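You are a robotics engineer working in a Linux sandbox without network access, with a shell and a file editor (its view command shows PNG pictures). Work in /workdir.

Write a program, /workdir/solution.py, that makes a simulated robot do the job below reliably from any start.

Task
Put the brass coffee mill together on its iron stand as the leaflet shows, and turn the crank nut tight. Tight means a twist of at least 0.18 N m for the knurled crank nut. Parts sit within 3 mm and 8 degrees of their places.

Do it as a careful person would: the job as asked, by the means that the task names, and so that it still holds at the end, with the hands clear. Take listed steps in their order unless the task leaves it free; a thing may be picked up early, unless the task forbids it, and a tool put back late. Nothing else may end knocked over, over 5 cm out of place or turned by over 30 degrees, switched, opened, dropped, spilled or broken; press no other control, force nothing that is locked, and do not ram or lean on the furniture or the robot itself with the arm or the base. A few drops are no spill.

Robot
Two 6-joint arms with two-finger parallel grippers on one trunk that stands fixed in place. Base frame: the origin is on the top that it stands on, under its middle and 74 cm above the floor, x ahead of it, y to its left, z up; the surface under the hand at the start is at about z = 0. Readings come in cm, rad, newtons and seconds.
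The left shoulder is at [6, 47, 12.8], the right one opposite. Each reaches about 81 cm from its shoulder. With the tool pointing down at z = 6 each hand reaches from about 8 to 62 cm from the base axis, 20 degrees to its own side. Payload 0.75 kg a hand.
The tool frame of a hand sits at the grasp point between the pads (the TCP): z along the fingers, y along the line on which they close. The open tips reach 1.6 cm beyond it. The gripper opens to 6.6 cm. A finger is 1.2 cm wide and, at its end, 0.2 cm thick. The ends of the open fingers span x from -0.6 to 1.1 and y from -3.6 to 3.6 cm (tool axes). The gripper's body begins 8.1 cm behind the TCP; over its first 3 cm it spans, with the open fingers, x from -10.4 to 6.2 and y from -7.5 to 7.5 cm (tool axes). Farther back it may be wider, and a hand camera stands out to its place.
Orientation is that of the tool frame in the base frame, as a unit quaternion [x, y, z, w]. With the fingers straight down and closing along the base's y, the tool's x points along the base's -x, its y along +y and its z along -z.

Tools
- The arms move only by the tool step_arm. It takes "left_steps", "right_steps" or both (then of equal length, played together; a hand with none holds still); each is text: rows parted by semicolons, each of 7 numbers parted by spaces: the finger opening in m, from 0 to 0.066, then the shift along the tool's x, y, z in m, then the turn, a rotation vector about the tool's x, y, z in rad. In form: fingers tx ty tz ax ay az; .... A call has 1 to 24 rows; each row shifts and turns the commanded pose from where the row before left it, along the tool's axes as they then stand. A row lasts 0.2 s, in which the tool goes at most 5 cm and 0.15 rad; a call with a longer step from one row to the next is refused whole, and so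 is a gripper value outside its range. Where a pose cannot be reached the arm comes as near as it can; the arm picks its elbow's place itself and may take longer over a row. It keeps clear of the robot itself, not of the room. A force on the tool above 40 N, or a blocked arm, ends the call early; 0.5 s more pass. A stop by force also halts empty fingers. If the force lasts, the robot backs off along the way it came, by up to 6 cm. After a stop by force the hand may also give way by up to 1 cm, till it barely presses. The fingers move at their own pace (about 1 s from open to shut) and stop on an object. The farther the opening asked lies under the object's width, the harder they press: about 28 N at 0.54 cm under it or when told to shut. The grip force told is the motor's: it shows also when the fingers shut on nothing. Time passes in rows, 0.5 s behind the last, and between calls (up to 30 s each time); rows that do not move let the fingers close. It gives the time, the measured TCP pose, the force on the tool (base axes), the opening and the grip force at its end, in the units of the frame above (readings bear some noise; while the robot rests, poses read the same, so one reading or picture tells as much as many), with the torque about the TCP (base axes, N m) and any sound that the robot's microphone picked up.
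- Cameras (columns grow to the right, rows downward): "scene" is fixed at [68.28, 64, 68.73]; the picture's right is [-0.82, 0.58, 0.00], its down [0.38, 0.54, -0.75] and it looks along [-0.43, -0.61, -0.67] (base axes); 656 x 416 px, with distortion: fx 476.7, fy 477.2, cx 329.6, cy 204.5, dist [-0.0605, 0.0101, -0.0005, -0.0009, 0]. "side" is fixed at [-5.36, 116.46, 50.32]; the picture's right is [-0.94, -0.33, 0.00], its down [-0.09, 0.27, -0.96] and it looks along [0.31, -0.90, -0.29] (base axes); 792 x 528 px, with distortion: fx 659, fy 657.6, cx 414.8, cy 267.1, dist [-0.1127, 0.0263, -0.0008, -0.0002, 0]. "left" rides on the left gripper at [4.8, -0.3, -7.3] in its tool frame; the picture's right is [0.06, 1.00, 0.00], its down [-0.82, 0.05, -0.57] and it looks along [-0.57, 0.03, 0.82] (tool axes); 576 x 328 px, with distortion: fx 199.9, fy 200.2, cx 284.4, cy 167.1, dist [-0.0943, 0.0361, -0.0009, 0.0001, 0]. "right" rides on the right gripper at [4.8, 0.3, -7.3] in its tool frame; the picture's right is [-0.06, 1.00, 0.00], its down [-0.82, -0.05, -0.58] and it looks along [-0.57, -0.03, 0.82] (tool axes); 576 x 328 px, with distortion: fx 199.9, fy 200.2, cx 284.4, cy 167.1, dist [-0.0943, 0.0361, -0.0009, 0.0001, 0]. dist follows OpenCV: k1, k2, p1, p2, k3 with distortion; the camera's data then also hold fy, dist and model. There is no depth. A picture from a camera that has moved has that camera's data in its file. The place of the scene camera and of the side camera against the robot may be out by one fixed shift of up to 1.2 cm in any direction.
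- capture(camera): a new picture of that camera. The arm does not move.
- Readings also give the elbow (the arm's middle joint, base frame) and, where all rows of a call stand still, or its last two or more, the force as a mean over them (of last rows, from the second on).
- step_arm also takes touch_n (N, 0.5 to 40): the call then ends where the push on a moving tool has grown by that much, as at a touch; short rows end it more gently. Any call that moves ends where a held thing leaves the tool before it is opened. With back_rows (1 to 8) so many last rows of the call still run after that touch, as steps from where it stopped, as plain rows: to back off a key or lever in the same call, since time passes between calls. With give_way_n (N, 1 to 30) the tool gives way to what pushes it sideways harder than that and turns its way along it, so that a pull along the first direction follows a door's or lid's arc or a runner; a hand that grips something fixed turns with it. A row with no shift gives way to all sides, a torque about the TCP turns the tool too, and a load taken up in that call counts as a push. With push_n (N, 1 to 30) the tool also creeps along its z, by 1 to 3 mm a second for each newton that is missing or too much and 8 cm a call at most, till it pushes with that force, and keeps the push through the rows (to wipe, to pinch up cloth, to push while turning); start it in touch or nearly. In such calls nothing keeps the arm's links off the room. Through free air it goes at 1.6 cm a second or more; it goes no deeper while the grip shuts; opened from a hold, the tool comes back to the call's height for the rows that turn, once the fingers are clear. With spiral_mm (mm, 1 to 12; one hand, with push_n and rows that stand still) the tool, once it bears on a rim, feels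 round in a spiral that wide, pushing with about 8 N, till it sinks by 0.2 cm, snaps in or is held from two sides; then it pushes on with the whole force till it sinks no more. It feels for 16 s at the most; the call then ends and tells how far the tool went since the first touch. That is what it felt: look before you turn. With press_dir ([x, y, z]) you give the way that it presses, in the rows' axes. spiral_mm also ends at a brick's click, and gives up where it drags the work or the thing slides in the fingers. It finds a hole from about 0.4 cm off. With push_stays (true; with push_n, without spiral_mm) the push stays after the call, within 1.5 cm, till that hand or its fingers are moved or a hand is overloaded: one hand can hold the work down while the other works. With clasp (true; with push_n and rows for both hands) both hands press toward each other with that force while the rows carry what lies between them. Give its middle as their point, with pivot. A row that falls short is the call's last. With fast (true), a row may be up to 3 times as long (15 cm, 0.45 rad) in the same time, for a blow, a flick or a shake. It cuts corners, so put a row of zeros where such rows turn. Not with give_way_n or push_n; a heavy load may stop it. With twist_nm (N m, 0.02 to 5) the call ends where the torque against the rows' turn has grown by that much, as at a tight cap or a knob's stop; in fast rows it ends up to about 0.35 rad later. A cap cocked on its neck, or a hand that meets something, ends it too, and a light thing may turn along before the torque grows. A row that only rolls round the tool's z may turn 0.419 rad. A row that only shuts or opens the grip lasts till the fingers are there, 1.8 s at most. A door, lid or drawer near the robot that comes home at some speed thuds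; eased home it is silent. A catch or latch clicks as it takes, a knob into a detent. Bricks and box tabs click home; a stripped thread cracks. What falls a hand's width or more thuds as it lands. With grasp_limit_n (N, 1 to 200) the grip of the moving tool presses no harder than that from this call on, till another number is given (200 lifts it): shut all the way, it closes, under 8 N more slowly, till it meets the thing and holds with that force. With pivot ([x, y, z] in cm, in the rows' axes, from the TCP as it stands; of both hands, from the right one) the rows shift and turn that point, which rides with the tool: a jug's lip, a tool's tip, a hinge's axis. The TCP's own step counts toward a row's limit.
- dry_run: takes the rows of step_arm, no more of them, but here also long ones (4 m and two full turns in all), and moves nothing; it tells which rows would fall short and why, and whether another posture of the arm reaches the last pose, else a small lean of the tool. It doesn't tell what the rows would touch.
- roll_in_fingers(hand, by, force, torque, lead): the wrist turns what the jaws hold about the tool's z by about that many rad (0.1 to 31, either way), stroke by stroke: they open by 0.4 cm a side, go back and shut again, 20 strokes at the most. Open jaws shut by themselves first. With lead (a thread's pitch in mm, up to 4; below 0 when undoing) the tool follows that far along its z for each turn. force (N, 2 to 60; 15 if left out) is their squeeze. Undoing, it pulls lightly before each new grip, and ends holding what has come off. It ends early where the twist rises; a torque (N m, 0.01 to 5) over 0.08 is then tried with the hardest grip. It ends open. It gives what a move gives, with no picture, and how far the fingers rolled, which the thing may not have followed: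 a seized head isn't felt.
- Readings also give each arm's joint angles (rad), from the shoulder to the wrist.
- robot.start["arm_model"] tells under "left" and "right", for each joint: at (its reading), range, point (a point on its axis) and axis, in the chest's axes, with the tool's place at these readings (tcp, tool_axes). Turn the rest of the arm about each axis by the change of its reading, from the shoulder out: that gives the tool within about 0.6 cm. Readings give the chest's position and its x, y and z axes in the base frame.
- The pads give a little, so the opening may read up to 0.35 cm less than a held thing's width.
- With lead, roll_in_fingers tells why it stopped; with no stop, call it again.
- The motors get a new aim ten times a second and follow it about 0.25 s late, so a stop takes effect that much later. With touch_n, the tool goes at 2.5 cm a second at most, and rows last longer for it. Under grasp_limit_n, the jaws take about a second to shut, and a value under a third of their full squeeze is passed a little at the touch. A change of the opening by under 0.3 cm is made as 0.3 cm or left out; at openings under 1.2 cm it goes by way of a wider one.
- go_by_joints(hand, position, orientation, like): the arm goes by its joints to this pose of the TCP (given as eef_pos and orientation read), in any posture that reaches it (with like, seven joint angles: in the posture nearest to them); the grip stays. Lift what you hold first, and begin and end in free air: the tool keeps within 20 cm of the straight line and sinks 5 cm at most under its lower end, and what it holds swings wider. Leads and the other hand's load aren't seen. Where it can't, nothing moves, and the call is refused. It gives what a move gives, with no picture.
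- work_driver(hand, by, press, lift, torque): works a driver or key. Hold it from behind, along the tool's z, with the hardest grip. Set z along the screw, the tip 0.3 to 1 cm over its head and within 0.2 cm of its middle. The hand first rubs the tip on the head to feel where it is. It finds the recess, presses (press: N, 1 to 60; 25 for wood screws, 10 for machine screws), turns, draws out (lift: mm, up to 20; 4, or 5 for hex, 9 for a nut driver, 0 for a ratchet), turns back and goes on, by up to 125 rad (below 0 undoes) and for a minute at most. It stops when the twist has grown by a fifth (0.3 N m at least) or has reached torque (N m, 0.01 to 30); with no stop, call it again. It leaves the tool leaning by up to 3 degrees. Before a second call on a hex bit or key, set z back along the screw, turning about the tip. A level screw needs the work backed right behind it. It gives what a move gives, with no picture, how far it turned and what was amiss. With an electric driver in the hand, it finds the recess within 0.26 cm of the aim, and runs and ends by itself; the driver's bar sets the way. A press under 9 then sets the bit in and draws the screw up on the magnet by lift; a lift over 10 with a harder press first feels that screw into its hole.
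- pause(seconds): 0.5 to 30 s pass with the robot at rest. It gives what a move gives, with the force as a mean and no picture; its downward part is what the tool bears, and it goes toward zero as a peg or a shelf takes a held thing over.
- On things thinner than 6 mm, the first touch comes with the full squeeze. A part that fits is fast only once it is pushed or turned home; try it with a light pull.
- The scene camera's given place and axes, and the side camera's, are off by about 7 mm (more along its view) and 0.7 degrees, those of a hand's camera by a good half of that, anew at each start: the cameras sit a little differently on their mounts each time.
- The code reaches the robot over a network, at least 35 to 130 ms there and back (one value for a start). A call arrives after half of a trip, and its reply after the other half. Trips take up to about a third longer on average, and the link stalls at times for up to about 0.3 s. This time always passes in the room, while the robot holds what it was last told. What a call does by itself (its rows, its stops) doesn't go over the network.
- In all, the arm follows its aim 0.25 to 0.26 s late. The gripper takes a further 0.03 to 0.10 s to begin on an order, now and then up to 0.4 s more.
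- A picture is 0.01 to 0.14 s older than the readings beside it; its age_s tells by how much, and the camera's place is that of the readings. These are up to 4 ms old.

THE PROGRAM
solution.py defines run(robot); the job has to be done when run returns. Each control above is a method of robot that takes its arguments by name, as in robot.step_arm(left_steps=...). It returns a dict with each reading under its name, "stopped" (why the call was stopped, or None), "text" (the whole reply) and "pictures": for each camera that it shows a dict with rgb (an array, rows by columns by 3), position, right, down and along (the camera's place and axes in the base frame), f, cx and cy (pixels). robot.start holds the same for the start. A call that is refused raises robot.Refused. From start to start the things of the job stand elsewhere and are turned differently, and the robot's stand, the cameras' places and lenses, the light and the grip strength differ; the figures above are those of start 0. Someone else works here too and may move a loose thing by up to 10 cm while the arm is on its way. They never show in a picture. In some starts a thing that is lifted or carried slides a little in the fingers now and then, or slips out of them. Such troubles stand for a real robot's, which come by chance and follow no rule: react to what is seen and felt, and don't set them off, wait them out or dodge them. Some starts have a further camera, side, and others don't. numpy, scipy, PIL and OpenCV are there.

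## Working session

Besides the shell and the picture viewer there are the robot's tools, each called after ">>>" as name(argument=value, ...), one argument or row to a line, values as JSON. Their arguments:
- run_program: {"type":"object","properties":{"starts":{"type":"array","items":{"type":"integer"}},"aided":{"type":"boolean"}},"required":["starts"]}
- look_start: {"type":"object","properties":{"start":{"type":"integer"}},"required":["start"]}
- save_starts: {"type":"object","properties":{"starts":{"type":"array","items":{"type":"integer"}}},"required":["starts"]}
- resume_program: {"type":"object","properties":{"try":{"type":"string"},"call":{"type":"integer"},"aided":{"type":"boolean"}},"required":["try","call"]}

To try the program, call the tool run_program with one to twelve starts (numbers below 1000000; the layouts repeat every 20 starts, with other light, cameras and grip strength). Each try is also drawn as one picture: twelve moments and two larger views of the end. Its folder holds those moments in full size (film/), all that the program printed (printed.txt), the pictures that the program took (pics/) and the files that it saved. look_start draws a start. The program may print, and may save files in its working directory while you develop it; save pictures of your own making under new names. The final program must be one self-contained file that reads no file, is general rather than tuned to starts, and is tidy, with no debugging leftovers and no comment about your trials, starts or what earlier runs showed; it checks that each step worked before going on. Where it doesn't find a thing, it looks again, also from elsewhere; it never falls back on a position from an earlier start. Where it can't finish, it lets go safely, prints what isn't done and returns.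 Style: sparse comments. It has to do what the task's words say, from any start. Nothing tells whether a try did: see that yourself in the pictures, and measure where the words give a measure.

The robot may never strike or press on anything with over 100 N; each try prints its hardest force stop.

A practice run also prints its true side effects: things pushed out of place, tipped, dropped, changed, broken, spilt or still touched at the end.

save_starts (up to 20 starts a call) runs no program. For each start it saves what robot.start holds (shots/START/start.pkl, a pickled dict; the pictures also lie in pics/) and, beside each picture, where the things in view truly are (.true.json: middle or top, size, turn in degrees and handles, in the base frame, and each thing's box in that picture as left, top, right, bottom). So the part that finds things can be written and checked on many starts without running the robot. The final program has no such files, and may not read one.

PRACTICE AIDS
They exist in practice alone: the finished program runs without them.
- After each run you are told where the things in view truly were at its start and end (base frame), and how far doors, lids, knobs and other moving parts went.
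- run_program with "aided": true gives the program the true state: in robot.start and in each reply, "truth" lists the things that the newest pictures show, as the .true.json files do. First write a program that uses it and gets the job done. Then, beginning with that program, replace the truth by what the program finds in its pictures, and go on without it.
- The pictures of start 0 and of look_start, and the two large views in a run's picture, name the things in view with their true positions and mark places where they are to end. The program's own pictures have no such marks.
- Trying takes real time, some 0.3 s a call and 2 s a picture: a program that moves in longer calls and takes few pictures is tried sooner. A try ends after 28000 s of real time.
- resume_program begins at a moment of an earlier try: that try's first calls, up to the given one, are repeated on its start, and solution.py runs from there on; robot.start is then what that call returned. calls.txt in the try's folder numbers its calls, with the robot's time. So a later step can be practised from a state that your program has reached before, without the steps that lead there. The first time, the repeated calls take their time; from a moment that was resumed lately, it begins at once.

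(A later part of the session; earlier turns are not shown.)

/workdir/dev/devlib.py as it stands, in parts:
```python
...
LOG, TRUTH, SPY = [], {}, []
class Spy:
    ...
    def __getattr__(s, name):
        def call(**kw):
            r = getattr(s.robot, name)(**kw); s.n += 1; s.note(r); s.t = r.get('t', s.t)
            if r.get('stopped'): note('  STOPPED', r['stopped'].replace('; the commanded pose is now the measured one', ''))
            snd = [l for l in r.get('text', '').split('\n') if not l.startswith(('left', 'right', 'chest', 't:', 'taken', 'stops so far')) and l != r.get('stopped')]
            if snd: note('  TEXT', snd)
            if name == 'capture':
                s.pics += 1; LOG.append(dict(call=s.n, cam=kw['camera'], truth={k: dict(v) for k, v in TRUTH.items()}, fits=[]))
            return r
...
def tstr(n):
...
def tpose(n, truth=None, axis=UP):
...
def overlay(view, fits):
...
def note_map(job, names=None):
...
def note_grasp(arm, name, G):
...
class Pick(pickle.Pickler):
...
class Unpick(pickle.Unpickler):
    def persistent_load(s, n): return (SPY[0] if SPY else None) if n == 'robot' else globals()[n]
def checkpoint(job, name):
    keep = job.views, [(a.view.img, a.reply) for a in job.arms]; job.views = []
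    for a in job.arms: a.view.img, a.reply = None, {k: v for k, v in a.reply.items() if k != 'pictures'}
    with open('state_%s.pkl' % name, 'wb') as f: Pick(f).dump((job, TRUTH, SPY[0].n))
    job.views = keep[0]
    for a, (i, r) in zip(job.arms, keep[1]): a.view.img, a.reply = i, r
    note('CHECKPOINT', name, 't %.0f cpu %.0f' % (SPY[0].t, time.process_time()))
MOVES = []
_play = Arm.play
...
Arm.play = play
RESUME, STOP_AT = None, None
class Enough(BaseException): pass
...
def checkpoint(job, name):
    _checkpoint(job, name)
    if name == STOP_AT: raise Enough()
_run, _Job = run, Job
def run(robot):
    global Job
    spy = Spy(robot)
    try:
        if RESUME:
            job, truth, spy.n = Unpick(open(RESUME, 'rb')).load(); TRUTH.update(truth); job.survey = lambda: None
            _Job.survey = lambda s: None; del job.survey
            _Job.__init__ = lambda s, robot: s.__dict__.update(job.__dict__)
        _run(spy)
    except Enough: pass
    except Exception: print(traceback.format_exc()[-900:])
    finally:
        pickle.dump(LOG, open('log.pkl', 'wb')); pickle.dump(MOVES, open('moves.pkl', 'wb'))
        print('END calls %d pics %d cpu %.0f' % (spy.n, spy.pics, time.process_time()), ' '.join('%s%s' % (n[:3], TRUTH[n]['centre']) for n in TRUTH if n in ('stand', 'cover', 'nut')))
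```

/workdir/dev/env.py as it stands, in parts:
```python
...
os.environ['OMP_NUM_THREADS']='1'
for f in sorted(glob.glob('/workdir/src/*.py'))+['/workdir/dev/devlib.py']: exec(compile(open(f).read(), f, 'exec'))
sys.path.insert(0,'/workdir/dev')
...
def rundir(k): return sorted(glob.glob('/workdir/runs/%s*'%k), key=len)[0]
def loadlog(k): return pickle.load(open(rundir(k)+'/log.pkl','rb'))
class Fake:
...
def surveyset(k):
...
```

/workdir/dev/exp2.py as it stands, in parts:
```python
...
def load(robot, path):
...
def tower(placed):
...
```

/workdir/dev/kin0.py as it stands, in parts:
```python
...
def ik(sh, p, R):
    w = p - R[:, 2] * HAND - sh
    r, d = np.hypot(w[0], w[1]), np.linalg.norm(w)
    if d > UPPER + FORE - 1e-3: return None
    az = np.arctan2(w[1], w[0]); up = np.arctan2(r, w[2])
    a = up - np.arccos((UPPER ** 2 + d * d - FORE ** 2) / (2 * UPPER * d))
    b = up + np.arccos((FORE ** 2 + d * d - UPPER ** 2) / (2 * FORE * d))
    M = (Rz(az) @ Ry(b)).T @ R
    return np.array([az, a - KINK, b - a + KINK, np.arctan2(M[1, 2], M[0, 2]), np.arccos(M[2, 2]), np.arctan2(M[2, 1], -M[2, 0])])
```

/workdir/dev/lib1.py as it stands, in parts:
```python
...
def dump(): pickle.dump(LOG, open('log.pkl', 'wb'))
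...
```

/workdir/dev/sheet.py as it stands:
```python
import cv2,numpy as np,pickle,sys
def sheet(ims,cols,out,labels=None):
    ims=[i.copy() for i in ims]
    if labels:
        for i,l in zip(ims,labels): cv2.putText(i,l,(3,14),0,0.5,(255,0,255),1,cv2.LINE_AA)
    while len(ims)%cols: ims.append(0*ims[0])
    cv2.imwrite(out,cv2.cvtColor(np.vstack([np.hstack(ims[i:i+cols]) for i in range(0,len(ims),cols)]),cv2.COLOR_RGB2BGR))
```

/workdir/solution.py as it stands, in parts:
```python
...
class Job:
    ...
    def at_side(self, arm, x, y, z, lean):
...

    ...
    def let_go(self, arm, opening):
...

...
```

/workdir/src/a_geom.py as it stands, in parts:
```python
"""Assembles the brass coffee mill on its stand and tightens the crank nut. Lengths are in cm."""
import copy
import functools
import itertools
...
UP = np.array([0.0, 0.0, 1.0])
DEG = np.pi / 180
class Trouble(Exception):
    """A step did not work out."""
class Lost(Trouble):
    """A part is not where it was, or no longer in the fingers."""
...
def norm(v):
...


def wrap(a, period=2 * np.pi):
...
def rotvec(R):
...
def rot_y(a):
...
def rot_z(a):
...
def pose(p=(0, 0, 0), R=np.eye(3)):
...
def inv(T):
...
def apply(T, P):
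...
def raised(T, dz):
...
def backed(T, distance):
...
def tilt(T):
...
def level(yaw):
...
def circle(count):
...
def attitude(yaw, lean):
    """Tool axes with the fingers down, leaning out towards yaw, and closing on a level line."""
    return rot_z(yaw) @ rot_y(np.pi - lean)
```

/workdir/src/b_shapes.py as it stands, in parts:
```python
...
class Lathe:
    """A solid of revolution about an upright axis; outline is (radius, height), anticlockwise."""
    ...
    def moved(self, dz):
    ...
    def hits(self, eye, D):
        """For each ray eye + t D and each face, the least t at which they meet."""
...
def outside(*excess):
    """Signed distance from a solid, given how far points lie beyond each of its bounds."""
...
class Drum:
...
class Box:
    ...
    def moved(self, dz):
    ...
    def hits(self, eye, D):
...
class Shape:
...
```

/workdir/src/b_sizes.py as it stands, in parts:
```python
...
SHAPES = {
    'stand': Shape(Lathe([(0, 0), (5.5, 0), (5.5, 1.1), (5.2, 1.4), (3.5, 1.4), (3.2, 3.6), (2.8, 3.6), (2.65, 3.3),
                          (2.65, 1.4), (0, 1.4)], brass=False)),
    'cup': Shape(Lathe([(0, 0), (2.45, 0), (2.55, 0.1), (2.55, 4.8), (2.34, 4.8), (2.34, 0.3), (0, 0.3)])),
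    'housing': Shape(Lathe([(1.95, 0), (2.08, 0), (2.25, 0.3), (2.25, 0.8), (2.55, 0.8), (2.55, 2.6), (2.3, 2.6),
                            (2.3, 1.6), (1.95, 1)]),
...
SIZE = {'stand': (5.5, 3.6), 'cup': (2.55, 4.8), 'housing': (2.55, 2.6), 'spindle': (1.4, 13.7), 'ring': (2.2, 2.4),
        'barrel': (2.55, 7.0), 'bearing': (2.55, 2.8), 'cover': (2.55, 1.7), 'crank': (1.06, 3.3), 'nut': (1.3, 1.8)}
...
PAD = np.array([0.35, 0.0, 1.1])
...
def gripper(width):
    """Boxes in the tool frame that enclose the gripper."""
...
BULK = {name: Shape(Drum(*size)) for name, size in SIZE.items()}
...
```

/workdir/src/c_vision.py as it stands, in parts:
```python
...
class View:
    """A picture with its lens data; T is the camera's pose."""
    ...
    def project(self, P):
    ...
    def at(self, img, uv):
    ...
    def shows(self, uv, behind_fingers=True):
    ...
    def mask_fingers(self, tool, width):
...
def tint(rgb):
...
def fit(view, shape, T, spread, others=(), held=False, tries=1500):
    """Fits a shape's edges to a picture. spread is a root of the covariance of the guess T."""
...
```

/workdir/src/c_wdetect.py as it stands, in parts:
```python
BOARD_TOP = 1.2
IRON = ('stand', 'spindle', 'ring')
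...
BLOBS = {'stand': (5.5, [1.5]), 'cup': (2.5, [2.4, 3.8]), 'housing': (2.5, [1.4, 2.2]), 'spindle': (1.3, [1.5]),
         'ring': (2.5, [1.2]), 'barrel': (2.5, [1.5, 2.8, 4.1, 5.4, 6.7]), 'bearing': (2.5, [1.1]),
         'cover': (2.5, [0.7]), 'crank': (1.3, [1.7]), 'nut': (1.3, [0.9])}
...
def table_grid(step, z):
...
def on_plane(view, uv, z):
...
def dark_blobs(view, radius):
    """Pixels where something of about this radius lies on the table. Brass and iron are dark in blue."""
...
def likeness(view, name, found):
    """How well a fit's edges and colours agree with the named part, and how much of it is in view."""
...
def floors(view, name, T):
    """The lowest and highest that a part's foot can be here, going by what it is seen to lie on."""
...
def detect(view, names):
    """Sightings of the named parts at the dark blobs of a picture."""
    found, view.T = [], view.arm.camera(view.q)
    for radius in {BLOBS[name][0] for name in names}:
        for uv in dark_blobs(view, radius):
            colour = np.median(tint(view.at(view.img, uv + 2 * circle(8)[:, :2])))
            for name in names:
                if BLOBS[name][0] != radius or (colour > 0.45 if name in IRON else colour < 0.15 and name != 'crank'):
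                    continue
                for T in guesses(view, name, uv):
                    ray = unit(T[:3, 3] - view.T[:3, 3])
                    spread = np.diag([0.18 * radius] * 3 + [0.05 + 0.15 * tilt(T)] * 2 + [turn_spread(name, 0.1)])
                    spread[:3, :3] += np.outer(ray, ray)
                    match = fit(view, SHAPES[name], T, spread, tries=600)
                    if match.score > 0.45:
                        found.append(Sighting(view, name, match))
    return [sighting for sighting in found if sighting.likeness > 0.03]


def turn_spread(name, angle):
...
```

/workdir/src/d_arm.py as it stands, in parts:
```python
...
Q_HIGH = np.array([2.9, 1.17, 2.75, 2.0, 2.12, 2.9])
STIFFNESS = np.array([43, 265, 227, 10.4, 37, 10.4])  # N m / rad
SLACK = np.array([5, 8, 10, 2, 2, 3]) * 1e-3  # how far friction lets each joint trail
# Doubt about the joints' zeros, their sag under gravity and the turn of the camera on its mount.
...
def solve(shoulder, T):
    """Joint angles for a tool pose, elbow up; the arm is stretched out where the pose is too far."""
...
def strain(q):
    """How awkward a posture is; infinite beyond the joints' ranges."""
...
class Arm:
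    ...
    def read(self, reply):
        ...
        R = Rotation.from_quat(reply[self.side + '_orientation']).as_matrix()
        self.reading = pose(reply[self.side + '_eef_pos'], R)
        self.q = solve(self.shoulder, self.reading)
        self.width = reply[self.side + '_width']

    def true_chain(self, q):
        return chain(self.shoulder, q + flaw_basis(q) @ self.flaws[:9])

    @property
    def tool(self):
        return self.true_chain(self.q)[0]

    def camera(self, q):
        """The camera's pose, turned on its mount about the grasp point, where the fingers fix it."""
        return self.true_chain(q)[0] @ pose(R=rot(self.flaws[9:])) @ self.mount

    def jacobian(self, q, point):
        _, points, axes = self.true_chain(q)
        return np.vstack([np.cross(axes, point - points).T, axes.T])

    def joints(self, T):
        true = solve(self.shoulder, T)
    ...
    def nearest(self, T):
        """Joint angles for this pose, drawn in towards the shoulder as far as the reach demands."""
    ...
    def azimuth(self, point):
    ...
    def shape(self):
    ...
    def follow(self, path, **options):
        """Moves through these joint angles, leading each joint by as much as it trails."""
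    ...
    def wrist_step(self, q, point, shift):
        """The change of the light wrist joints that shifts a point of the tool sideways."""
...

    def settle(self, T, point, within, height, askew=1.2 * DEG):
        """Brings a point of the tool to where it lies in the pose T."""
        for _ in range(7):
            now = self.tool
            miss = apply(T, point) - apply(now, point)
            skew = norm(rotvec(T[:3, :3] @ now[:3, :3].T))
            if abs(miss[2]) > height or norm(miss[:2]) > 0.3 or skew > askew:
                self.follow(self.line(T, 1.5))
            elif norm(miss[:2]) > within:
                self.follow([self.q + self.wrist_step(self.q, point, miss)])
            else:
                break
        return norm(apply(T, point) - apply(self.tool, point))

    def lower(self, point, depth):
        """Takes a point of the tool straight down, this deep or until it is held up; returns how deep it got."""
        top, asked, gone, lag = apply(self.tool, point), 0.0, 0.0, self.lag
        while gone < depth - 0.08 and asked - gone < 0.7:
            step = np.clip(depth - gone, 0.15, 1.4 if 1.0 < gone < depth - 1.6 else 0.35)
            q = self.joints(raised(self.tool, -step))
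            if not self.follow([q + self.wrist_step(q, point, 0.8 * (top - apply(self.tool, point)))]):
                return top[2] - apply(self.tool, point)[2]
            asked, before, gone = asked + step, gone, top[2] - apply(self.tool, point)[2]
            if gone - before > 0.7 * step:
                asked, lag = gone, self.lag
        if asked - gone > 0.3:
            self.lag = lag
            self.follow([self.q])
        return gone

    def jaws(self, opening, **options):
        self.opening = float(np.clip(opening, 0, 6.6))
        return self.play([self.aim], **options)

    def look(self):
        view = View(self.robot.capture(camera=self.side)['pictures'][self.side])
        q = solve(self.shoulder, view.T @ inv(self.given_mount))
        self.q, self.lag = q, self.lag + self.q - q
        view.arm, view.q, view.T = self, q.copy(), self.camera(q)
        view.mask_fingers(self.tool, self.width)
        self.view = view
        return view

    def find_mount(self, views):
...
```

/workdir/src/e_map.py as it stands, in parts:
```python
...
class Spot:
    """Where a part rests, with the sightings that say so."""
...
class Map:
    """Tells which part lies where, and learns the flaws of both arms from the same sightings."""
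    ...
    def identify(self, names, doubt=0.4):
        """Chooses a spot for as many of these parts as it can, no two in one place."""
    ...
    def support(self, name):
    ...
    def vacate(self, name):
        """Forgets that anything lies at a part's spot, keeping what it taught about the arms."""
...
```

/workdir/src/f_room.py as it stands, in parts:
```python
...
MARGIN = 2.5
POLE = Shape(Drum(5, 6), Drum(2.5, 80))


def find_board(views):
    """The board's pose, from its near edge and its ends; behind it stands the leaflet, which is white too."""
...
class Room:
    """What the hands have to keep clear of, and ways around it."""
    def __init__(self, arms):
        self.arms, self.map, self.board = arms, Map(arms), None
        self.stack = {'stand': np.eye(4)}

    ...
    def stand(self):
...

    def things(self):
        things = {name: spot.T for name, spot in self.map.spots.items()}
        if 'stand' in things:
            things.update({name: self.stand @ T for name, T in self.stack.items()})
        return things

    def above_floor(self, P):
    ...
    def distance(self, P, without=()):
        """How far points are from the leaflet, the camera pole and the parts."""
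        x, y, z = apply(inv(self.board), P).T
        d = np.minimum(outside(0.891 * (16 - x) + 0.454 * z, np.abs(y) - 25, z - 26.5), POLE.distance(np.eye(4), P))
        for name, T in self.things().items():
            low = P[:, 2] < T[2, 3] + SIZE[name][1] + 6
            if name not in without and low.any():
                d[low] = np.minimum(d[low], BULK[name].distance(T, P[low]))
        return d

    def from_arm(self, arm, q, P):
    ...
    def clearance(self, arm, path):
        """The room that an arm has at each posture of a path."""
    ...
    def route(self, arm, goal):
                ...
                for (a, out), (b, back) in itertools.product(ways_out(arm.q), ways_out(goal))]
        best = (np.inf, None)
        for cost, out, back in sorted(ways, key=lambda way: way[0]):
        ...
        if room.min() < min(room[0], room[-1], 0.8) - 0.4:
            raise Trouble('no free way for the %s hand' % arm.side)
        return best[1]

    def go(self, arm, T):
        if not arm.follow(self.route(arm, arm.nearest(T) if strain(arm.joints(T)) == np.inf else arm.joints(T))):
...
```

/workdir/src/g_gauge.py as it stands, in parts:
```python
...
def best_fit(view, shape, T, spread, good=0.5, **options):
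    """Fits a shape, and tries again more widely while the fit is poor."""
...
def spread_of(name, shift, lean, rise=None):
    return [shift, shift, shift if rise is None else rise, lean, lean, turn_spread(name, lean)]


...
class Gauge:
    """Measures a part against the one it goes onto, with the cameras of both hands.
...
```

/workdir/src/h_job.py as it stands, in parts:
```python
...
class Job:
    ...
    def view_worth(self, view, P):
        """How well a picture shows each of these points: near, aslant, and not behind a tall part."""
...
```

```bash
cd /workdir && ls runs/019_start2/pics | sort -n | head -12 | tr '\n' ' '; cat runs/019_start2/pics/$(ls runs/019_start2/pics | sort -n | sed -n 7p); cat >> dev/env.py <<'E'
import json
def picfiles(k):
    f = [p for p in glob.glob(rundir(k) + '/pics/*.png') if not os.path.basename(p).startswith('000_')]
    return sorted(f, key=lambda p: int(os.path.basename(p).split('_')[0]))
def loadpic(p):
    d = json.load(open(p[:-4] + '.json')); d['rgb'] = cv2.imread(p)[:, :, ::-1].copy(); return d
def loadstate(k, name):
    return Unpick(open(rundir(k) + '/state_%s.pkl' % name, 'rb')).load()[0]
def review(job, k, i, L=None, width=None):
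    """the view of picture i of a run"""
    L = L or loadlog(k); e = L[i]; arm = job.arms[e['cam'] == 'right']; v = View(loadpic(picfiles(k)[i - len(L)]))
    q = solve(arm.shoulder, v.T @ inv(arm.given_mount)); v.arm, v.q, v.T = arm, q, e.get('T', arm.camera(q))
    if 'hidden' in e: v.hidden = np.unpackbits(e['hidden'])[:v.hidden.size].reshape(v.hidden.shape).astype(np.float32)
    else: v.mask_fingers(arm.true_chain(q)[0], width or 6.6)
    return v
E
cat > dev/ovs.py <<'E'
"""usage: ovs.py run cols call... : pictures with their fits; -z crops round the fits"""
exec(open('/workdir/dev/env.py').read())
a = [x for x in sys.argv[1:] if x != '-z']; k, cols = a[0], int(a[1]); L = loadlog(k); F = picfiles(k)[-len(L):]; ims, labs = [], []
for c in map(int, a[2:]):
    i = min(range(len(L)), key=lambda i: abs(L[i]['call'] - c)); e = L[i]; im = loadpic(F[i])['rgb']
    im = (255 * (im / 255.) ** 0.7).astype(np.uint8); s, o = 1, np.zeros(2)
    if '-z' in sys.argv:
        U = np.vstack([f['uv'] for f in e['fits'][-1:]] + [[[288, 164]]] * (not e['fits'] or not len(e['fits'][-1]['uv']))); o = np.clip(U.mean(0) - 80, 0, (416, 168)).astype(int); s = 3
        im = cv2.resize(im[o[1]:o[1] + 160, o[0]:o[0] + 160], None, fx=3, fy=3, interpolation=cv2.INTER_CUBIC)
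    for f, col in zip(e['fits'][::-1], [(0, 255, 0), (0, 255, 255), (80, 80, 255)]):
        for (u, v), w in zip(f['uv'], f['w']): cv2.circle(im, (int((u - o[0] + .5) * s), int((v - o[1] + .5) * s)), 0 if s == 1 else 1, col if w > 0.4 else (255, 0, 0), -1)
    ims.append(im); labs.append('%d %s %s' % (e['call'], e['cam'][0], ' '.join('%.2f' % f['score'] for f in e['fits'])))
f = min(1, 1500 / cols / ims[0].shape[1])
sheet([cv2.resize(i, None, fx=f, fy=f, interpolation=cv2.INTER_AREA) for i in ims], cols, '/workdir/pics/s.png', labs)
E
cat > dev/t8.py <<'E'
exec(open('/workdir/dev/env.py').read())
k, name = sys.argv[1:3]; job = loadstate(k, 'cup'); L = loadlog(k)
T = job.map.spots[name].T
for i in range(int(sys.argv[3])):
    v = review(job, k, i, L); c = apply(T, UP)[None]; uv = v.project(c)
    f = fit(v, SHAPES[name], T, np.array(spread_of(name, .3, .03)))
    b = dark_blobs(v, BLOBS[name][0]); d = np.linalg.norm(b - uv, axis=1).min() if len(b) else -1
    print(L[i]['call'], L[i]['cam'], uv[0], 'worth %.2f blob %.0f score %.2f like %.2f' % (job.view_worth(v, c)[0], d, f.score, likeness(v, name, f)), floors(v, name, f.T), [(round(s.likeness, 2)) for s in detect(v, [name]) if norm(s.T[:3, 3] - T[:3, 3]) < 2])
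E
python3 dev/t8.py 019_start2 cover 21
```

```text
000_left.json 000_left.png 000_right.json 000_right.png 000_scene.json 000_scene.png 000_side.json 000_side.png 005_left.json 005_left.png 007_left.json 007_left.png {"position": [-1.2, -107.3, 67.04], "right": [0.9636, -0.2673, 0.0], "down": [-0.1234, -0.445, -0.887], "along": [0.237, 0.8547, -0.4618], "f": 659.0, "cx": 414.8, "cy": 267.1, "fy": 657.6, "dist": [-0.1127, 0.0263, -0.0008, -0.0002, 0], "model": "radial", "age_s": 0.073}4 left [105.33 285.41] worth 0.00 blob 79 score 0.00 like 0.00 (0.0, 1.6) []
6 left [ 47.23 224.16] worth 0.00 blob 112 score 0.00 like 0.00 (0.0, 1.6) []
8 left [193.42 234.4 ] worth 0.00 blob 4 score 0.89 like 0.00 (0.0, 1.6) []
10 left [278.15 296.93] worth 0.00 blob 42 score 0.88 like 0.48 (1.2, 1.2) []
12 left [189.03 182.48] worth 0.00 blob 51 score 0.00 like 0.00 (0.0, 1.6) []
15 right [278.2  167.02] worth 0.60 blob 1 score 0.81 like 0.41 (1.2, 1.2) [np.float64(0.4)]
17 right [290.58  51.02] worth 0.15 blob 2 score 0.84 like 0.44 (1.2, 1.2) []
19 right [ 142.85 -171.  ] worth 0.00 blob 216 score 0.00 like 0.00 (0.0, 1.6) []
21 right [142.37  27.13] worth 0.53 blob 6 score 0.82 like 0.42 (1.2, 1.2) [np.float64(0.42)]
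23 right [173.86 -72.64] worth 0.00 blob 111 score 0.00 like 0.00 (0.0, 1.6) []
26 left [202.8  279.07] worth 0.00 blob 52 score 0.88 like 0.48 (0.0, 1.6) []
28 left [-381.47  -62.92] worth 0.00 blob 439 score 0.00 like 0.00 (0.0, 1.6) []
30 left [ 49.46 229.75] worth 0.00 blob 147 score 0.00 like 0.00 (0.0, 1.6) []
32 left [269.57 255.21] worth 0.00 blob 54 score 0.85 like 0.45 (1.2, 1.2) []
34 left [-547.87   12.77] worth 0.00 blob 566 score 0.00 like 0.00 (0.0, 1.6) []
36 left [-764.13   32.21] worth 0.00 blob 824 score 0.00 like 0.00 (0.0, 1.6) []
38 right [-1355.47 -3824.76] worth 0.00 blob 4212 score 0.00 like 0.00 (0.0, 1.6) []
41 left [204.85 244.92] worth 0.00 blob 10 score 0.88 like 0.48 (0.0, 1.6) [np.float64(0.46)]
43 left [279.27 291.72] worth 0.00 blob 68 score 0.87 like 0.47 (0.0, 1.6) []
45 left [ 80.17 150.33] worth 0.30 blob 7 score 0.82 like 0.36 (1.2, 1.2) [np.float64(0.37)]
47 right [284.75 122.64] worth 1.00 blob 2 score 0.77 like 0.37 (1.2, 1.2) []
```

```bash
cd /workdir && cat > dev/t9.py <<'E'
exec(open('/workdir/dev/env.py').read())
k, name = sys.argv[1:3]; job = loadstate(k, 'cup'); L = loadlog(k)
T = job.map.spots[name].T; print(T[:3,3])
for s in job.map.sightings:
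    if s.name == name: print(s.arm.side, s.T[:3, 3], '%.2f tilt %.0f' % (s.likeness, tilt(s.T) / DEG), s.floors)
for a in job.arms: print(a.flaws / DEG)
E
python3 dev/t9.py 019_start2 cover; python3 dev/ovs.py 019_start2 3 15 21 47
```

```text
[ 29.66 -31.21   1.2 ]
left [46.36  1.29  2.15] 0.15 tilt 5 (1.2, 1.2)
left [35.18  6.04  4.05] 0.19 tilt 3 (0.0, 1.6)
left [29.03 15.31  3.2 ] 0.20 tilt 6 (1.2, 1.2)
left [40.73 22.84  0.76] 0.14 tilt 6 (0.0, 1.6)
left [40.6  22.81  1.38] 0.27 tilt 35 (0.0, 1.6)
left [51.28 -6.37  2.58] 0.13 tilt 3 (0.0, 1.6)
left [46.2   1.81  3.14] 0.09 tilt 6 (1.2, 1.2)
left [29.46 15.01  3.01] 0.12 tilt 5 (1.2, 1.2)
left [41.11 22.66  0.84] 0.24 tilt 7 (0.0, 1.6)
left [40.96 22.62  1.24] 0.31 tilt 30 (0.0, 1.6)
left [ 29.04 -27.97   3.26] 0.18 tilt 4 (0.0, 1.6)
left [53.35 -4.1   1.63] 0.15 tilt 6 (0.0, 1.6)
left [54.58 -5.33  0.39] 0.06 tilt 18 (0.0, 1.6)
left [47.21  0.39  1.17] 0.13 tilt 4 (1.2, 1.2)
left [35.18  6.74  4.01] 0.23 tilt 6 (1.2, 1.2)
left [41.27 22.8   0.62] 0.25 tilt 31 (0.0, 1.6)
left [41.39 22.91  0.71] 0.06 tilt 6 (0.0, 1.6)
left [41.21 22.75  0.75] 0.22 tilt 31 (0.0, 1.6)
left [46.66  0.83  1.74] 0.16 tilt 3 (1.2, 1.2)
left [36.86  4.18  2.34] 0.26 tilt 5 (1.2, 1.2)
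left [28.88 15.3   3.55] 0.28 tilt 5 (1.2, 1.2)
left [41.63 22.64 -0.43] 0.07 tilt 4 (0.0, 1.6)
left [40.69 22.67  1.16] 0.25 tilt 30 (0.0, 1.6)
right [47.13  0.08  1.64] 0.12 tilt 2 (1.2, 1.2)
right [51.56  8.45  2.02] 0.23 tilt 3 (0.0, 1.6)
right [47.19  0.29  1.45] 0.13 tilt 1 (1.2, 1.2)
right [51.73  3.89  3.22] 0.16 tilt 2 (1.2, 1.2)
right [36.09 10.85  1.76] 0.24 tilt 4 (1.2, 1.2)
right [29.34 13.85  3.29] 0.24 tilt 5 (1.2, 1.2)
right [40.99 21.99  0.86] 0.30 tilt 35 (0.0, 1.6)
right [34.15  6.45  2.2 ] 0.12 tilt 3 (1.2, 1.2)
right [37.69 11.78  1.98] 0.28 tilt 7 (1.2, 1.2)
right [29.45 14.72  2.6 ] 0.17 tilt 3 (0.0, 1.6)
right [40.17 20.33  1.72] 0.15 tilt 34 (0.0, 1.6)
right [46.38 -0.57  2.3 ] 0.10 tilt 4 (1.2, 1.2)
right [34.42  6.7   1.73] 0.06 tilt 2 (1.2, 1.2)
right [37.5  14.5   1.26] 0.23 tilt 6 (0.0, 1.6)
left [48.55 -9.71  2.21] 0.14 tilt 1 (0.0, 1.6)
left [47.15  0.54  1.38] 0.09 tilt 2 (1.2, 1.2)
left [28.21 13.96  1.37] 0.27 tilt 2 (1.2, 1.2)
left [40.88 22.77  0.73] 0.17 tilt 3 (0.0, 1.6)
left [51.56 -0.17  4.24] 0.10 tilt 2 (0.0, 1.6)
left [53.72  0.25  2.32] 0.05 tilt 19 (0.0, 1.6)
left [47.36  0.48  0.88] 0.09 tilt 2 (1.2, 1.2)
left [34.73  7.33  4.64] 0.22 tilt 2 (1.2, 1.2)
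left [40.58 22.31  1.19] 0.09 tilt 32 (0.0, 1.6)
left [47.1   0.26  1.07] 0.10 tilt 1 (1.2, 1.2)
left [28.97 13.99  1.17] 0.28 tilt 3 (1.2, 1.2)
left [41.84 23.   -1.75] 0.09 tilt 2 (0.0, 1.6)
left [40.91 22.67  1.01] 0.31 tilt 31 (0.0, 1.6)
left [36.16  7.11  3.98] 0.29 tilt 8 (1.2, 1.2)
left [30.01 14.41  1.61] 0.22 tilt 4 (1.2, 1.2)
left [41.99 23.22 -0.16] 0.05 tilt 1 (0.0, 1.6)
left [40.71 22.7   1.09] 0.23 tilt 33 (0.0, 1.6)
left [46.9   1.28  1.74] 0.22 tilt 1 (0.0, 1.6)
left [41.03 22.98  0.75] 0.08 tilt 4 (0.0, 1.6)
left [40.77 22.59  1.19] 0.33 tilt 22 (0.0, 1.6)
right [51.49  3.99  3.14] 0.08 tilt 2 (0.0, 1.6)
right [35.35 11.59  1.2 ] 0.11 tilt 2 (0.0, 1.6)
right [41.57 23.51 -0.27] 0.12 tilt 34 (0.0, 1.6)
left [ 29.23 -29.14   2.26] 0.42 tilt 3 (0.0, 1.6)
left [35.03  7.11  4.63] 0.26 tilt 6 (0.0, 1.6)
left [36.47  0.31  1.18] 0.18 tilt 6 (0.0, 1.6)
left [46.29  2.13  2.26] 0.08 tilt 1 (0.0, 1.6)
left [34.38  7.53  1.79] 0.07 tilt 6 (1.2, 1.2)
left [29.59 13.01  1.35] 0.33 tilt 6 (1.2, 1.2)
left [39.87 23.3   2.25] 0.10 tilt 2 (0.0, 1.6)
left [40.86 22.72  1.28] 0.23 tilt 29 (0.0, 1.6)
left [ 29.8  -31.52   1.08] 0.37 tilt 1 (1.2, 1.2)
left [47.22  0.42  1.22] 0.07 tilt 1 (1.2, 1.2)
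left [57.46  1.72  2.01] 0.06 tilt 1 (0.0, 1.6)
left [35.93  8.56  3.53] 0.28 tilt 5 (0.0, 1.6)
left [30.27 16.64  1.2 ] 0.19 tilt 1 (0.0, 1.6)
left [40.74 22.18  0.85] 0.11 tilt 36 (0.0, 1.6)
right [ 29.59 -31.19   1.18] 0.37 tilt 1 (1.2, 1.2)
[ 2.02 -0.81 -0.52 -5.08  0.05  0.74  0.53  0.59  0.35 -0.68 -0.26  0.02]
[ 0.38 -0.74 -0.08 -1.46 -1.45 -2.73  0.45  0.26  0.59 -0.19  0.11 -0.07]
```

View /workdir/pics/s.png

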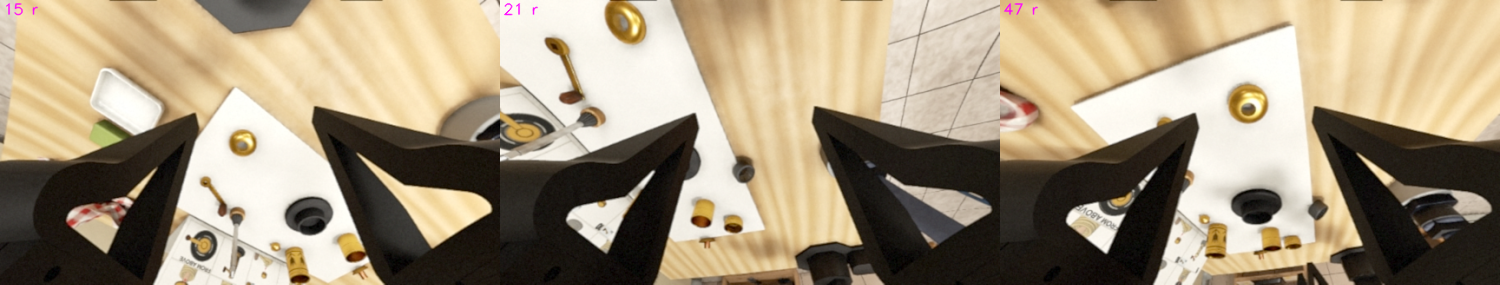

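```bash
cd /workdir && cat > dev/det6.py <<'E'
exec(open('/workdir/dev/env.py').read())
for k in sys.argv[1:]:
    t0 = time.process_time(); arms, views, truth = surveyset('012_start%s' % k); TRUTH.clear(); TRUTH.update(truth); m = Map(arms)
    for v in views: m.sightings += detect(v, list(SHAPES))
    for names, doubt in ((['stand'], 2.5), (['stand'], 1.0), (SHAPES, 1.0), (SHAPES, 0.6), (SHAPES, 0.4), (SHAPES, 0.4)): m.identify(list(names), doubt)
    print(k, ' '.join('%s %s' % (n[:3], '--' if n not in m.spots else '%.2f/%d%s' % (m.spots[n].support, len(m.spots[n].sightings), '!' * int(norm(m.spots[n].T[:3, 3] - tpose(n, axis=m.spots[n].T[:3, 2])[:3, 3]) > 2))) for n in SHAPES), 'cpu %.0f' % (time.process_time() - t0), flush=True)
E
(python3 dev/det6.py 0 2 3 4 6 8 > /tmp/a1 & python3 dev/det6.py 10 11 14 15 16 19 > /tmp/a2; wait); cat /tmp/a1 /tmp/a2
python3 - <<'E'
p='src/c_wdetect.py'; s=open(p).read()
s=s.replace("""            colour = np.median(tint(view.at(view.img, uv + 2 * circle(8)[:, :2])))
            for name in names:
                if BLOBS[name][0] != radius or (colour > 0.45 if name in IRON else colour < 0.15 and name != 'crank'):
""","""            inside = on_plane(view, uv, 2.2) + radius * np.vstack([0.25 * circle(6), 0.6 * circle(10)])
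            greyest, yellowest = np.percentile(tint(view.at(view.img, view.project(inside))), (25, 75))
            for name in names:
                if BLOBS[name][0] != radius or (greyest > 0.45 if name in IRON else yellowest < 0.2 and name != 'crank'):
""")
open(p,'w').write(s)
E
echo; (python3 dev/det6.py 0 2 3 4 6 8 > /tmp/a1 & python3 dev/det6.py 10 11 14 15 16 19 > /tmp/a2; wait); cat /tmp/a1 /tmp/a2
```

```text
0 sta 0.81/7 cup 0.57/2 hou 0.75/4 spi 0.55/1 rin 0.38/2 bar 1.02/7 bea 0.91/6 cov 0.94/6 cra 0.98/6 nut 0.82/4 cpu 35
2 sta 0.93/6 cup 1.20/7 hou 0.95/5 spi 0.84/5 rin 0.88/4 bar 1.12/8 bea 0.90/5 cov 0.52/1 cra 0.91/4 nut 0.68/2 cpu 30
3 sta 0.99/6 cup 0.80/2 hou 0.56/2 spi 0.88/4 rin 1.10/6 bar 1.08/6 bea 0.93/4 cov 0.73/2 cra 0.93/4 nut 0.56/2 cpu 46
4 sta 0.89/6 cup 0.82/1 hou 0.64/2 spi -- rin 0.55/5 bar 0.91/6 bea 0.55/2 cov 0.95/5 cra 0.63/2 nut 0.40/1 cpu 44
6 sta 0.92/5 cup 0.94/3 hou 0.68/2 spi 0.67/3 rin 1.09/4 bar 1.04/6 bea 0.96/3 cov 0.79/3 cra 0.83/3 nut 0.59/1 cpu 43
8 sta 0.92/4 cup 1.12/7 hou 0.88/1 spi 0.92/3 rin 0.95/4 bar 1.05/5 bea 0.82/6 cov 0.82/3 cra 0.56/2 nut 0.59/2 cpu 33
10 sta 0.98/4 cup 0.93/2 hou 0.60/1 spi 1.05/3 rin 0.61/3 bar 1.06/5 bea 0.93/5 cov 0.62/1 cra 0.91/3 nut 0.30/1 cpu 36
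11 sta 0.91/8 cup 0.83/2 hou 0.28/1 spi 0.49/3 rin 0.77/3 bar 0.62/2 bea 0.66/2 cov 0.77/6 cra 0.71/3 nut 0.82/3 cpu 44
14 sta 0.95/5 cup 0.64/2 hou 0.32/1! spi -- rin 0.70/2 bar 0.99/4 bea 0.72/2 cov 1.01/4 cra 0.63/1 nut 0.76/3 cpu 39
15 sta 0.96/7 cup 0.97/4 hou 1.01/5 spi 1.03/3 rin 1.08/7 bar 1.04/7 bea 1.20/6 cov 1.00/4 cra 0.81/2 nut 0.68/4 cpu 41
16 sta 0.87/3 cup 1.08/4 hou 0.97/4 spi 0.55/1 rin 0.60/1 bar 1.12/6 bea 1.14/5 cov 0.43/1 cra 0.71/2 nut 0.72/3 cpu 32
19 sta 0.88/4 cup 0.67/2 hou 0.31/1 spi 0.32/1 rin 1.00/8 bar 0.99/5 bea 0.51/2 cov 0.78/4 cra 0.68/3 nut 0.72/3 cpu 40

0 sta 0.81/7 cup 0.58/2 hou 0.75/4 spi 0.57/2 rin 0.42/2 bar 1.02/7 bea 0.91/6 cov 0.94/6 cra 0.98/6 nut 0.82/4 cpu 39
2 sta 0.93/6 cup 1.19/7 hou 0.96/5 spi 0.85/5 rin 0.88/4 bar 1.12/8 bea 0.89/5 cov 0.80/2 cra 0.93/5 nut 0.68/2 cpu 32
3 sta 0.97/5 cup 0.91/3 hou 0.55/2 spi 0.86/4 rin 1.10/6 bar 1.06/6 bea 0.95/6 cov 0.85/3 cra 0.99/5 nut 0.57/3 cpu 50
4 sta 0.89/6 cup 0.82/1 hou 0.67/2 spi -- rin 0.55/5 bar 0.92/6 bea 0.55/2 cov 0.95/5 cra 0.64/2 nut 0.40/1 cpu 46
6 sta 0.92/5 cup 0.95/3 hou 0.69/2 spi 0.66/2 rin 1.10/4 bar 1.04/6 bea 0.97/3 cov 0.83/3 cra 0.83/3 nut 0.52/1 cpu 47
8 sta 0.92/4 cup 1.06/7 hou 0.88/1 spi 0.88/3 rin 0.96/4 bar 1.08/5 bea 0.84/6 cov 0.81/3 cra 0.53/2 nut 0.57/2 cpu 34
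10 sta 0.98/4 cup 0.93/2 hou 0.60/1 spi 1.02/3 rin 0.60/3 bar 1.06/5 bea 0.92/5 cov 0.61/1 cra 0.91/3 nut 0.30/1 cpu 39
11 sta 0.91/8 cup 0.84/2 hou 0.28/1 spi 0.48/3 rin 0.77/3 bar 0.63/2 bea 0.66/2 cov 0.78/6 cra 0.71/3 nut 0.84/3 cpu 46
14 sta 0.96/5 cup 0.66/2 hou 0.22/1 spi 0.43/2 rin 0.71/2 bar 1.00/5 bea 0.87/3 cov 1.01/4 cra 0.62/1 nut 0.75/3 cpu 43
15 sta 0.96/7 cup 0.97/4 hou 1.01/5 spi 1.02/3 rin 1.08/7 bar 1.03/7 bea 1.20/6 cov 1.09/7 cra 0.95/3 nut 0.68/4 cpu 44
16 sta 0.96/4 cup 1.08/4 hou 0.98/4 spi 0.93/3 rin 0.60/1 bar 1.12/6 bea 1.13/6 cov 0.43/1 cra 0.69/2 nut 0.72/4 cpu 37
19 sta 0.88/4 cup 0.67/2 hou 0.31/1 spi 0.31/1 rin 1.00/8 bar 0.99/5 bea 0.50/2 cov 0.80/4 cra 0.67/3 nut 0.73/3 cpu 43
```

```bash
cd /workdir && python3 - <<'E'
p='src/d_arm.py'; s=open(p).read()
s=s.replace("SLACK = np.array([5, 8, 10, 2, 2, 3]) * 1e-3","SLACK = np.array([5, 8, 6.5, 1.5, 1, 2.5]) * 1e-3")
s=s.replace("STIFFNESS = np.array([43, 265, 227, 10.4, 37, 10.4])  # N m / rad\n","")
a=s.index("    def settle(self"); b=s.index("    def jaws(self")
s=s[:a]+'''    def settle(self, T, point, within, height, askew=1.5 * DEG):
        """Brings a point of the tool to where it lies in the pose T. Joints stick and slip, so it gets less strict."""
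        for slack in np.linspace(1, 2.5, 12):
            now = self.tool
            miss = apply(T, point) - apply(now, point)
            skew = norm(rotvec(T[:3, :3] @ now[:3, :3].T))
            if abs(miss[2]) > height * slack or norm(miss[:2]) > 0.4 or skew > askew * slack:
                self.follow(self.line(T, min(1.5, 0.1 + norm(miss) / 2.5 + 5 * skew)))
            elif norm(miss[:2]) > within * slack:
                self.follow([self.q + self.wrist_step(self.q, point, 0.9 * miss)])
            else:
                break

    def lower(self, point, depth, mouth=None):
        """Takes a point of the tool down, this deep or until it is held up; returns how deep it got.

        It passes the mouth of an opening by the shoulder alone, since every joint that moves adds scatter."""
        top, asked, gone, lag = apply(self.tool, point), 0.0, 0.0, self.lag
        line = top if mouth is None else mouth
        while gone < depth - 0.08 and asked - gone < 0.6:
            here = apply(self.tool, point)
            step = np.clip(depth - gone, 0.15, 1.4 if 1.0 < gone < depth - 1.6 else 0.35)
            if mouth is not None and here[2] > mouth[2] - 0.25:
                arc = self.jacobian(self.q, here)[:3, 1]
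                if here[2] > mouth[2] + 0.15:
                    self.settle(pose(here - apply(self.tool, point) + (line - here) * [1, 1, 0]
                                     + arc * [1, 1, 0] * (here[2] - mouth[2]) / arc[2]) @ self.tool, point, 0.04, 0.5)
                q = self.q + [0, -step / arc[2], 0, 0, 0, 0]
            else:
                q = self.joints(raised(self.tool, -step))
                q = q + self.wrist_step(q, point, 0.8 * (line - here))
            if not self.follow([(self.q + q) / 2, q]):
                return top[2] - apply(self.tool, point)[2]
            asked, before, gone = asked + step, gone, top[2] - apply(self.tool, point)[2]
            if gone - before > 0.7 * step:
                asked, lag = gone, self.lag
        if asked - gone > 0.3:
            self.lag = lag
            self.follow([self.q])
        return gone

'''+s[b:]
s=s.replace("""                    self.settle(pose(here - apply(self.tool, point) + (line - here) * [1, 1, 0]
                                     + arc * [1, 1, 0] * (here[2] - mouth[2]) / arc[2]) @ self.tool, point, 0.04, 0.5)
""","""                    shift = mouth + arc * (here[2] - mouth[2]) / arc[2] - here
                    self.settle(pose(shift) @ self.tool, point, 0.04, 0.5)
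""")
open(p,'w').write(s)
E
```

```text
(no output)
```

```bash
cd /workdir && python3 - <<'E'
p='src/d_arm.py'; s=open(p).read()
s=s.replace("asked - gone < 0.6:","asked - gone < 0.7:")
s=s.replace('''    def jaws(self, opening''','''    @property
    def twist(self):
        """The torque that the last joint puts into a clockwise turn, its own friction included."""
        return -float(np.dot(self.reply[self.side + '_wrist_torque'], self.reading[:3, 2]))

    def jaws(self, opening''')
open(p,'w').write(s)

p='src/f_room.py'; s=open(p).read()
s=s.replace("POLE = Shape(Drum(5, 6), Drum(2.5, 80))","POLE = Shape(Drum(5, 6), Drum(2.5, 80))\nHOLDER = Shape(Drum(1.9, 1.0))")
s=s.replace("self.arms, self.map, self.board = arms, Map(arms), None","self.arms, self.map, self.board, self.holder = arms, Map(arms), None, None")
s=s.replace('''        for name, T in self.things().items():
            low''','''        if self.holder is not None and 'spindle' not in without:
            d = np.minimum(d, HOLDER.distance(self.holder, P))
        for name, T in self.things().items():
            low''')
s=s.replace("How far points are from the leaflet, the camera pole and the parts.","How far points are from the leaflet, the camera pole, the spindle's holder and the parts.")
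s=s.replace("            raise Trouble('no free way for the %s hand' % arm.side)\n        return best[1]","            return None\n        return best[1]")
a=s.index("    def go(self, arm, T):")
s=s[:a]+'''    def go(self, arm, T, make_way=True):
        """Takes a hand to a pose, or as near as it reaches; the other hand makes way if it has to."""
        goal = arm.nearest(T) if strain(arm.joints(T)) == np.inf else arm.joints(T)
        path = self.route(arm, goal)
        if path is None and make_way:
            self.park(self.other(arm), False)
            path = self.route(arm, goal)
        if path is None:
            raise Trouble('there is no free way for the %s hand' % arm.side)
        if not arm.follow(path):
            raise Trouble('the %s hand was stopped on its way' % arm.side)

    def park(self, arm, make_way=True):
        self.go(arm, arm.at_side(20, 36, 26, 0), make_way)


'''
open(p,'w').write(s)

p='src/d_arm.py'; s=open(p).read()
s=s.replace('''    @property
    def shape(self):''','''    def at_side(self, x, y, z, lean):
        return self.over(np.array([x, y * np.sign(self.shoulder[1]), z]), lean)

    @property
    def shape(self):''')
open(p,'w').write(s)

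p='src/g_gauge.py'; s=open(p).read()
s=s.replace("turn_spread(name, lean)]","turn_spread(name, max(lean, shift / 5))]")
open(p,'w').write(s)
E
cat > src/h_job.py <<'E'
# ---------------------------------------------------------------- finding things

SURE = 0.6


class Scout:
    """Looks over the table with the hands' cameras and keeps the map."""

    def __init__(self, room):
        self.room, self.map = room, room.map

    def survey(self):
        arms, views = self.room.arms, []
        for arm in arms:
            arm.opening = 6.6
            arm.follow(arm.line(arm.at_side(20, 36, 24, -10), 3))
        for arm in arms:
            for place in ((20, 36, 22, -10), (34, 28, 22, -10), (28, 12, 22, 0), (14, 20, 22, -5), (24, 22, 21, 22)):
                arm.follow(arm.line(arm.at_side(*place), 3))
                views.append(arm.look())
            arm.find_mount(views[-5:])
            arm.follow(arm.line(arm.at_side(20, 38, 26, 0), 3))
        for view in views:
            self.map.sightings += detect(view, list(SHAPES))
        for doubt in (2.5, 1.0):
            self.map.identify(['stand'], doubt)
        for doubt in (1.0, 0.6, 0.4, 0.4):
            self.map.identify(list(SHAPES), doubt)
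        for view in views:
            view.T = view.arm.camera(view.q)
        self.room.board = find_board(views)
        note_map(self)  # DEV
        self.search(list(SHAPES), views)

    def worth(self, view, P):
        """How well a picture shows each of these points: near, aslant, and not behind a tall part."""
        eye = view.T[:3, 3]
        far = np.linalg.norm(P - eye, axis=1)
        slant = np.arccos((eye[2] - P[:, 2]) / far) / DEG
        worth = view.shows(view.project(P)) * np.minimum(1, (24 / far) ** 2)
        for name, T in self.room.things().items():
            if name in self.room.stack or name == 'barrel':
                radius, height = SIZE[name]
                block = Box(T[:3, 3] - (radius, radius, 0), T[:3, 3] + (radius, radius, height))
                worth *= (block.hits(eye, P - eye)[:, 0] > 1) | (block.distance(P) < 0)
        return worth * np.interp(slant, (5, 25, 52, 62), (0.2, 1, 1, 0))

    def search(self, names, views=(), near=None):
        """Looks from further places until these parts are found for sure."""
        views, grid = list(views), table_grid(3, 2.5).reshape(-1, 3)
        x, y, _ = apply(inv(self.room.board), grid).T
        likely = np.exp(-np.maximum(outside(np.abs(x) - 15, np.abs(y) - 30), 0) / 6) * (x < 17)
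        if near is not None:
            likely = likely * 0.1 + np.exp(-(np.linalg.norm((grid - near)[:, :2], axis=1) / 13) ** 2) * (x < 17)
        for looks in range(14):
            doubtful = [name for name in names if self.map.support(name) < SURE - 0.02 * looks]
            if not doubtful:
                return
            weak = [self.map.spots[name] for name in doubtful if name in self.map.spots]
            belief = np.clip([(spot.support - 0.15) / 0.35 for spot in weak], 0.1, 0.9)
            P = np.vstack([grid, *[apply(spot.T, UP) for spot in weak]])
            seen = sum((self.worth(view, P) for view in views), np.zeros(len(P)))
            unseen = likely * np.exp(-1.5 * seen[:len(grid)])
            interest = np.r_[unseen / unseen.sum() * (len(doubtful) - belief.sum()), belief * 0.6 ** seen[len(grid):]]
            views.append(self.go_and_see(P, interest, views).look())
            self.map.sightings += detect(views[-1], self.room.loose)
            self.map.identify(self.room.loose)
            note_map(self, doubtful)  # DEV

    def go_and_see(self, P, interest, views):
        """Sends a free hand to where it sees most of what is of interest."""
        room, options = self.room, []
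        for arm in [arm for arm in room.arms if not arm.part]:
            view = copy.copy(arm.view)
            for x, y, z, turn in itertools.product(range(4, 45, 8), range(-36, 37, 8), (15, 22), (-50, 0, 50)):
                q = arm.joints(arm.over(np.array([x, y, z]), 5, turn))
                if strain(q) < 2:
                    view.T = arm.camera(q)
                    fresh = min([1] + [norm(view.T[:3, 3] - old.T[:3, 3]) / 12 for old in views])
                    options.append((self.worth(view, P) @ interest * fresh, arm, q))
        for _, arm, q in sorted(options, key=lambda option: -option[0]):
            arm.opening = 6.6
            skin, other = arm.skin(q), room.other(arm)
            if room.distance(skin).min() > 4:
                if room.from_arm(other, other.q, skin).min() < 12:
                    room.park(other)
                room.go(arm, arm.true_chain(q)[0])
                return arm
        raise Trouble('there is no place to look from')

    def sight(self, arm, name, T, shift, lean):
        """A part's pose from close by."""
        view = arm.look()
        around = [(SHAPES[other], U) for other, U in self.room.things().items()
                  if other != name and norm(U[:3, 3] - T[:3, 3]) < 14]
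        found = best_fit(view, SHAPES[name], T, spread_of(name, shift, lean, 0.6 * shift), 0.58, others=around)
        overlay(view, [found])  # DEV
        note('sight', name, found.T[:3, 3] - T[:3, 3], 'tilt %.0f score %.2f like %.2f' % (tilt(found.T) / DEG, found.score, likeness(view, name, found)))  # DEV
        if found.score < 0.45:
            raise Lost(name, T[:3, 3])
        return found.T

    def watch(self, eye, height, busy):
        """Sends the free hand to look at the tower, clear of these postures of the other; says whether it could."""
        room, options = self.room, []
        arm, point = room.other(eye), apply(room.stand, height * UP)
        across = facing(arm.true_chain(busy[-1])[0])
        for far, lean, turn, above in itertools.product((11.5, 14.5, 18), (35, 45, 55), range(-30, 31, 15), (3, 7)):
            yaw = eye.azimuth(point) + turn * DEG
            q = eye.joints(pose(point - far * level(yaw) + above * UP, attitude(yaw, lean * DEG)))
            cost = strain(q) + 0.15 * far + 1.5 * abs(np.cos(yaw - across)) + 0.1 * above + 0.02 * abs(lean - 45)
            options.append((cost + min(1, 10 * norm(q - eye.q)), q))
        eye.opening = 6.6
        for cost, q in sorted(options, key=lambda option: option[0]):
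            P = eye.skin(q)
            if (cost < np.inf and min(room.distance(P).min(), room.above_floor(P).min()) > MARGIN
                    and all(room.from_arm(arm, posture, P).min() > 4 for posture in [arm.q, *busy])):
                if norm(q - eye.q) > 0.06 or eye.width < 6:
                    room.go(eye, eye.true_chain(q)[0], False)
                return True
        room.park(eye, False)
        return False

    def find_square(self, arm):
        """The turn of the spindle's square, from close pictures that one hand takes from three sides."""
        top, yaws = apply(self.room.stand, 17.6 * UP), np.arange(0, 90, 5) * DEG
        square = Shape(Box((-0.34, -0.34, 0), (0.34, 0.34, 0.85), brass=False))
        thread = Lathe([(0, 0.85), (0.29, 0.85), (0.29, 1.55), (0.2, 1.7), (0, 1.7)], brass=False)
        crown = Shape(thread, SHAPES['bearing'].solids[1].moved(-3.2), SHAPES['cover'].solids[0].moved(-2.2))
        scores = np.zeros(len(yaws))
        for turn in (0, -28, 28):
            self.room.go(arm, arm.over(top + 2.5 * UP - level(arm.azimuth(top) + turn * DEG), 20, turn))
            view = arm.look()
            found = best_fit(view, crown, pose(top), spread_of('cover', 0.3, 0.01), others=[(square, pose(top))])
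            overlay(view, [found])  # DEV
            top = found.T[:3, 3] if found.score > 0.45 else top
            scores += [fit(view, square, pose(top, rot_z(yaw)), np.array([0.03, 0.03, 0.05, 0.003, 0.003, 0.02]),
                           others=[(Shape(thread), pose(top))], tries=300).score for yaw in yaws]
        scores = sum(weight * np.roll(scores, k) for k, weight in zip(range(-2, 3), (1, 2, 3, 2, 1)))
        note('square %.0f' % (yaws[scores.argmax()] / DEG), (scores * 100 / 27).astype(int), tstr('spindle'))  # DEV
        return yaws[scores.argmax()]


E
cat > src/i_build.py <<'E'
# ---------------------------------------------------------------- building the mill

class Step:
    """How a part is held and where it goes; heights are those of its foot over the stand's.

    gates lists what it has to be threaded onto: the mate, the height at which they meet, and the aim's allowance."""

    def __init__(self, seat, gates, grip_height, leans, width):
        self.seat, self.gates, self.grip_height, self.leans, self.width = seat, gates, grip_height, leans, width
        self.opening = min(6.6, width + 2.0)
        self.hover = gates[0][1] + 2.5
        self.watch_height = 8.0 if seat < 10 else 18.0


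TIP = 19.3
STEPS = {
    'cup': Step(1.4, [('stand', 3.6, 0.25)], 3.4, (20, 10, 30, 40), 5.1),
    'housing': Step(5.4, [('cup', 6.2, 0.25)], 1.8, (20, 10, 30, 40), 5.1),
    'spindle': Step(5.6, [('housing', 6.6, 0.2)], 5.5, (32, 40), 1.0),
    'ring': Step(7.0, [('spindle', TIP, 0.5), ('housing', 8.0, 0.2)], 2.0, (32, 40), 4.4),
    'barrel': Step(8.0, [('spindle', TIP, 0.6), ('ring', 9.4, 0.2)], 5.3, (25, 15, 35, 45), 5.1),
    'bearing': Step(14.4, [('spindle', TIP, 0.2), ('barrel', 15.0, 0.15)], 2.15, (20, 10, 30, 40), 1.8),
    'cover': Step(15.4, [('spindle', TIP, 0.35), ('bearing', 17.2, 0.2)], 0.0, (15, 5, 25, 35), 5.1),
    'crank': Step(17.6, [('spindle', TIP, 0.15), ('spindle', 18.45, 0.25)], 0.0, (15, 5, 25, 35), 2.1),
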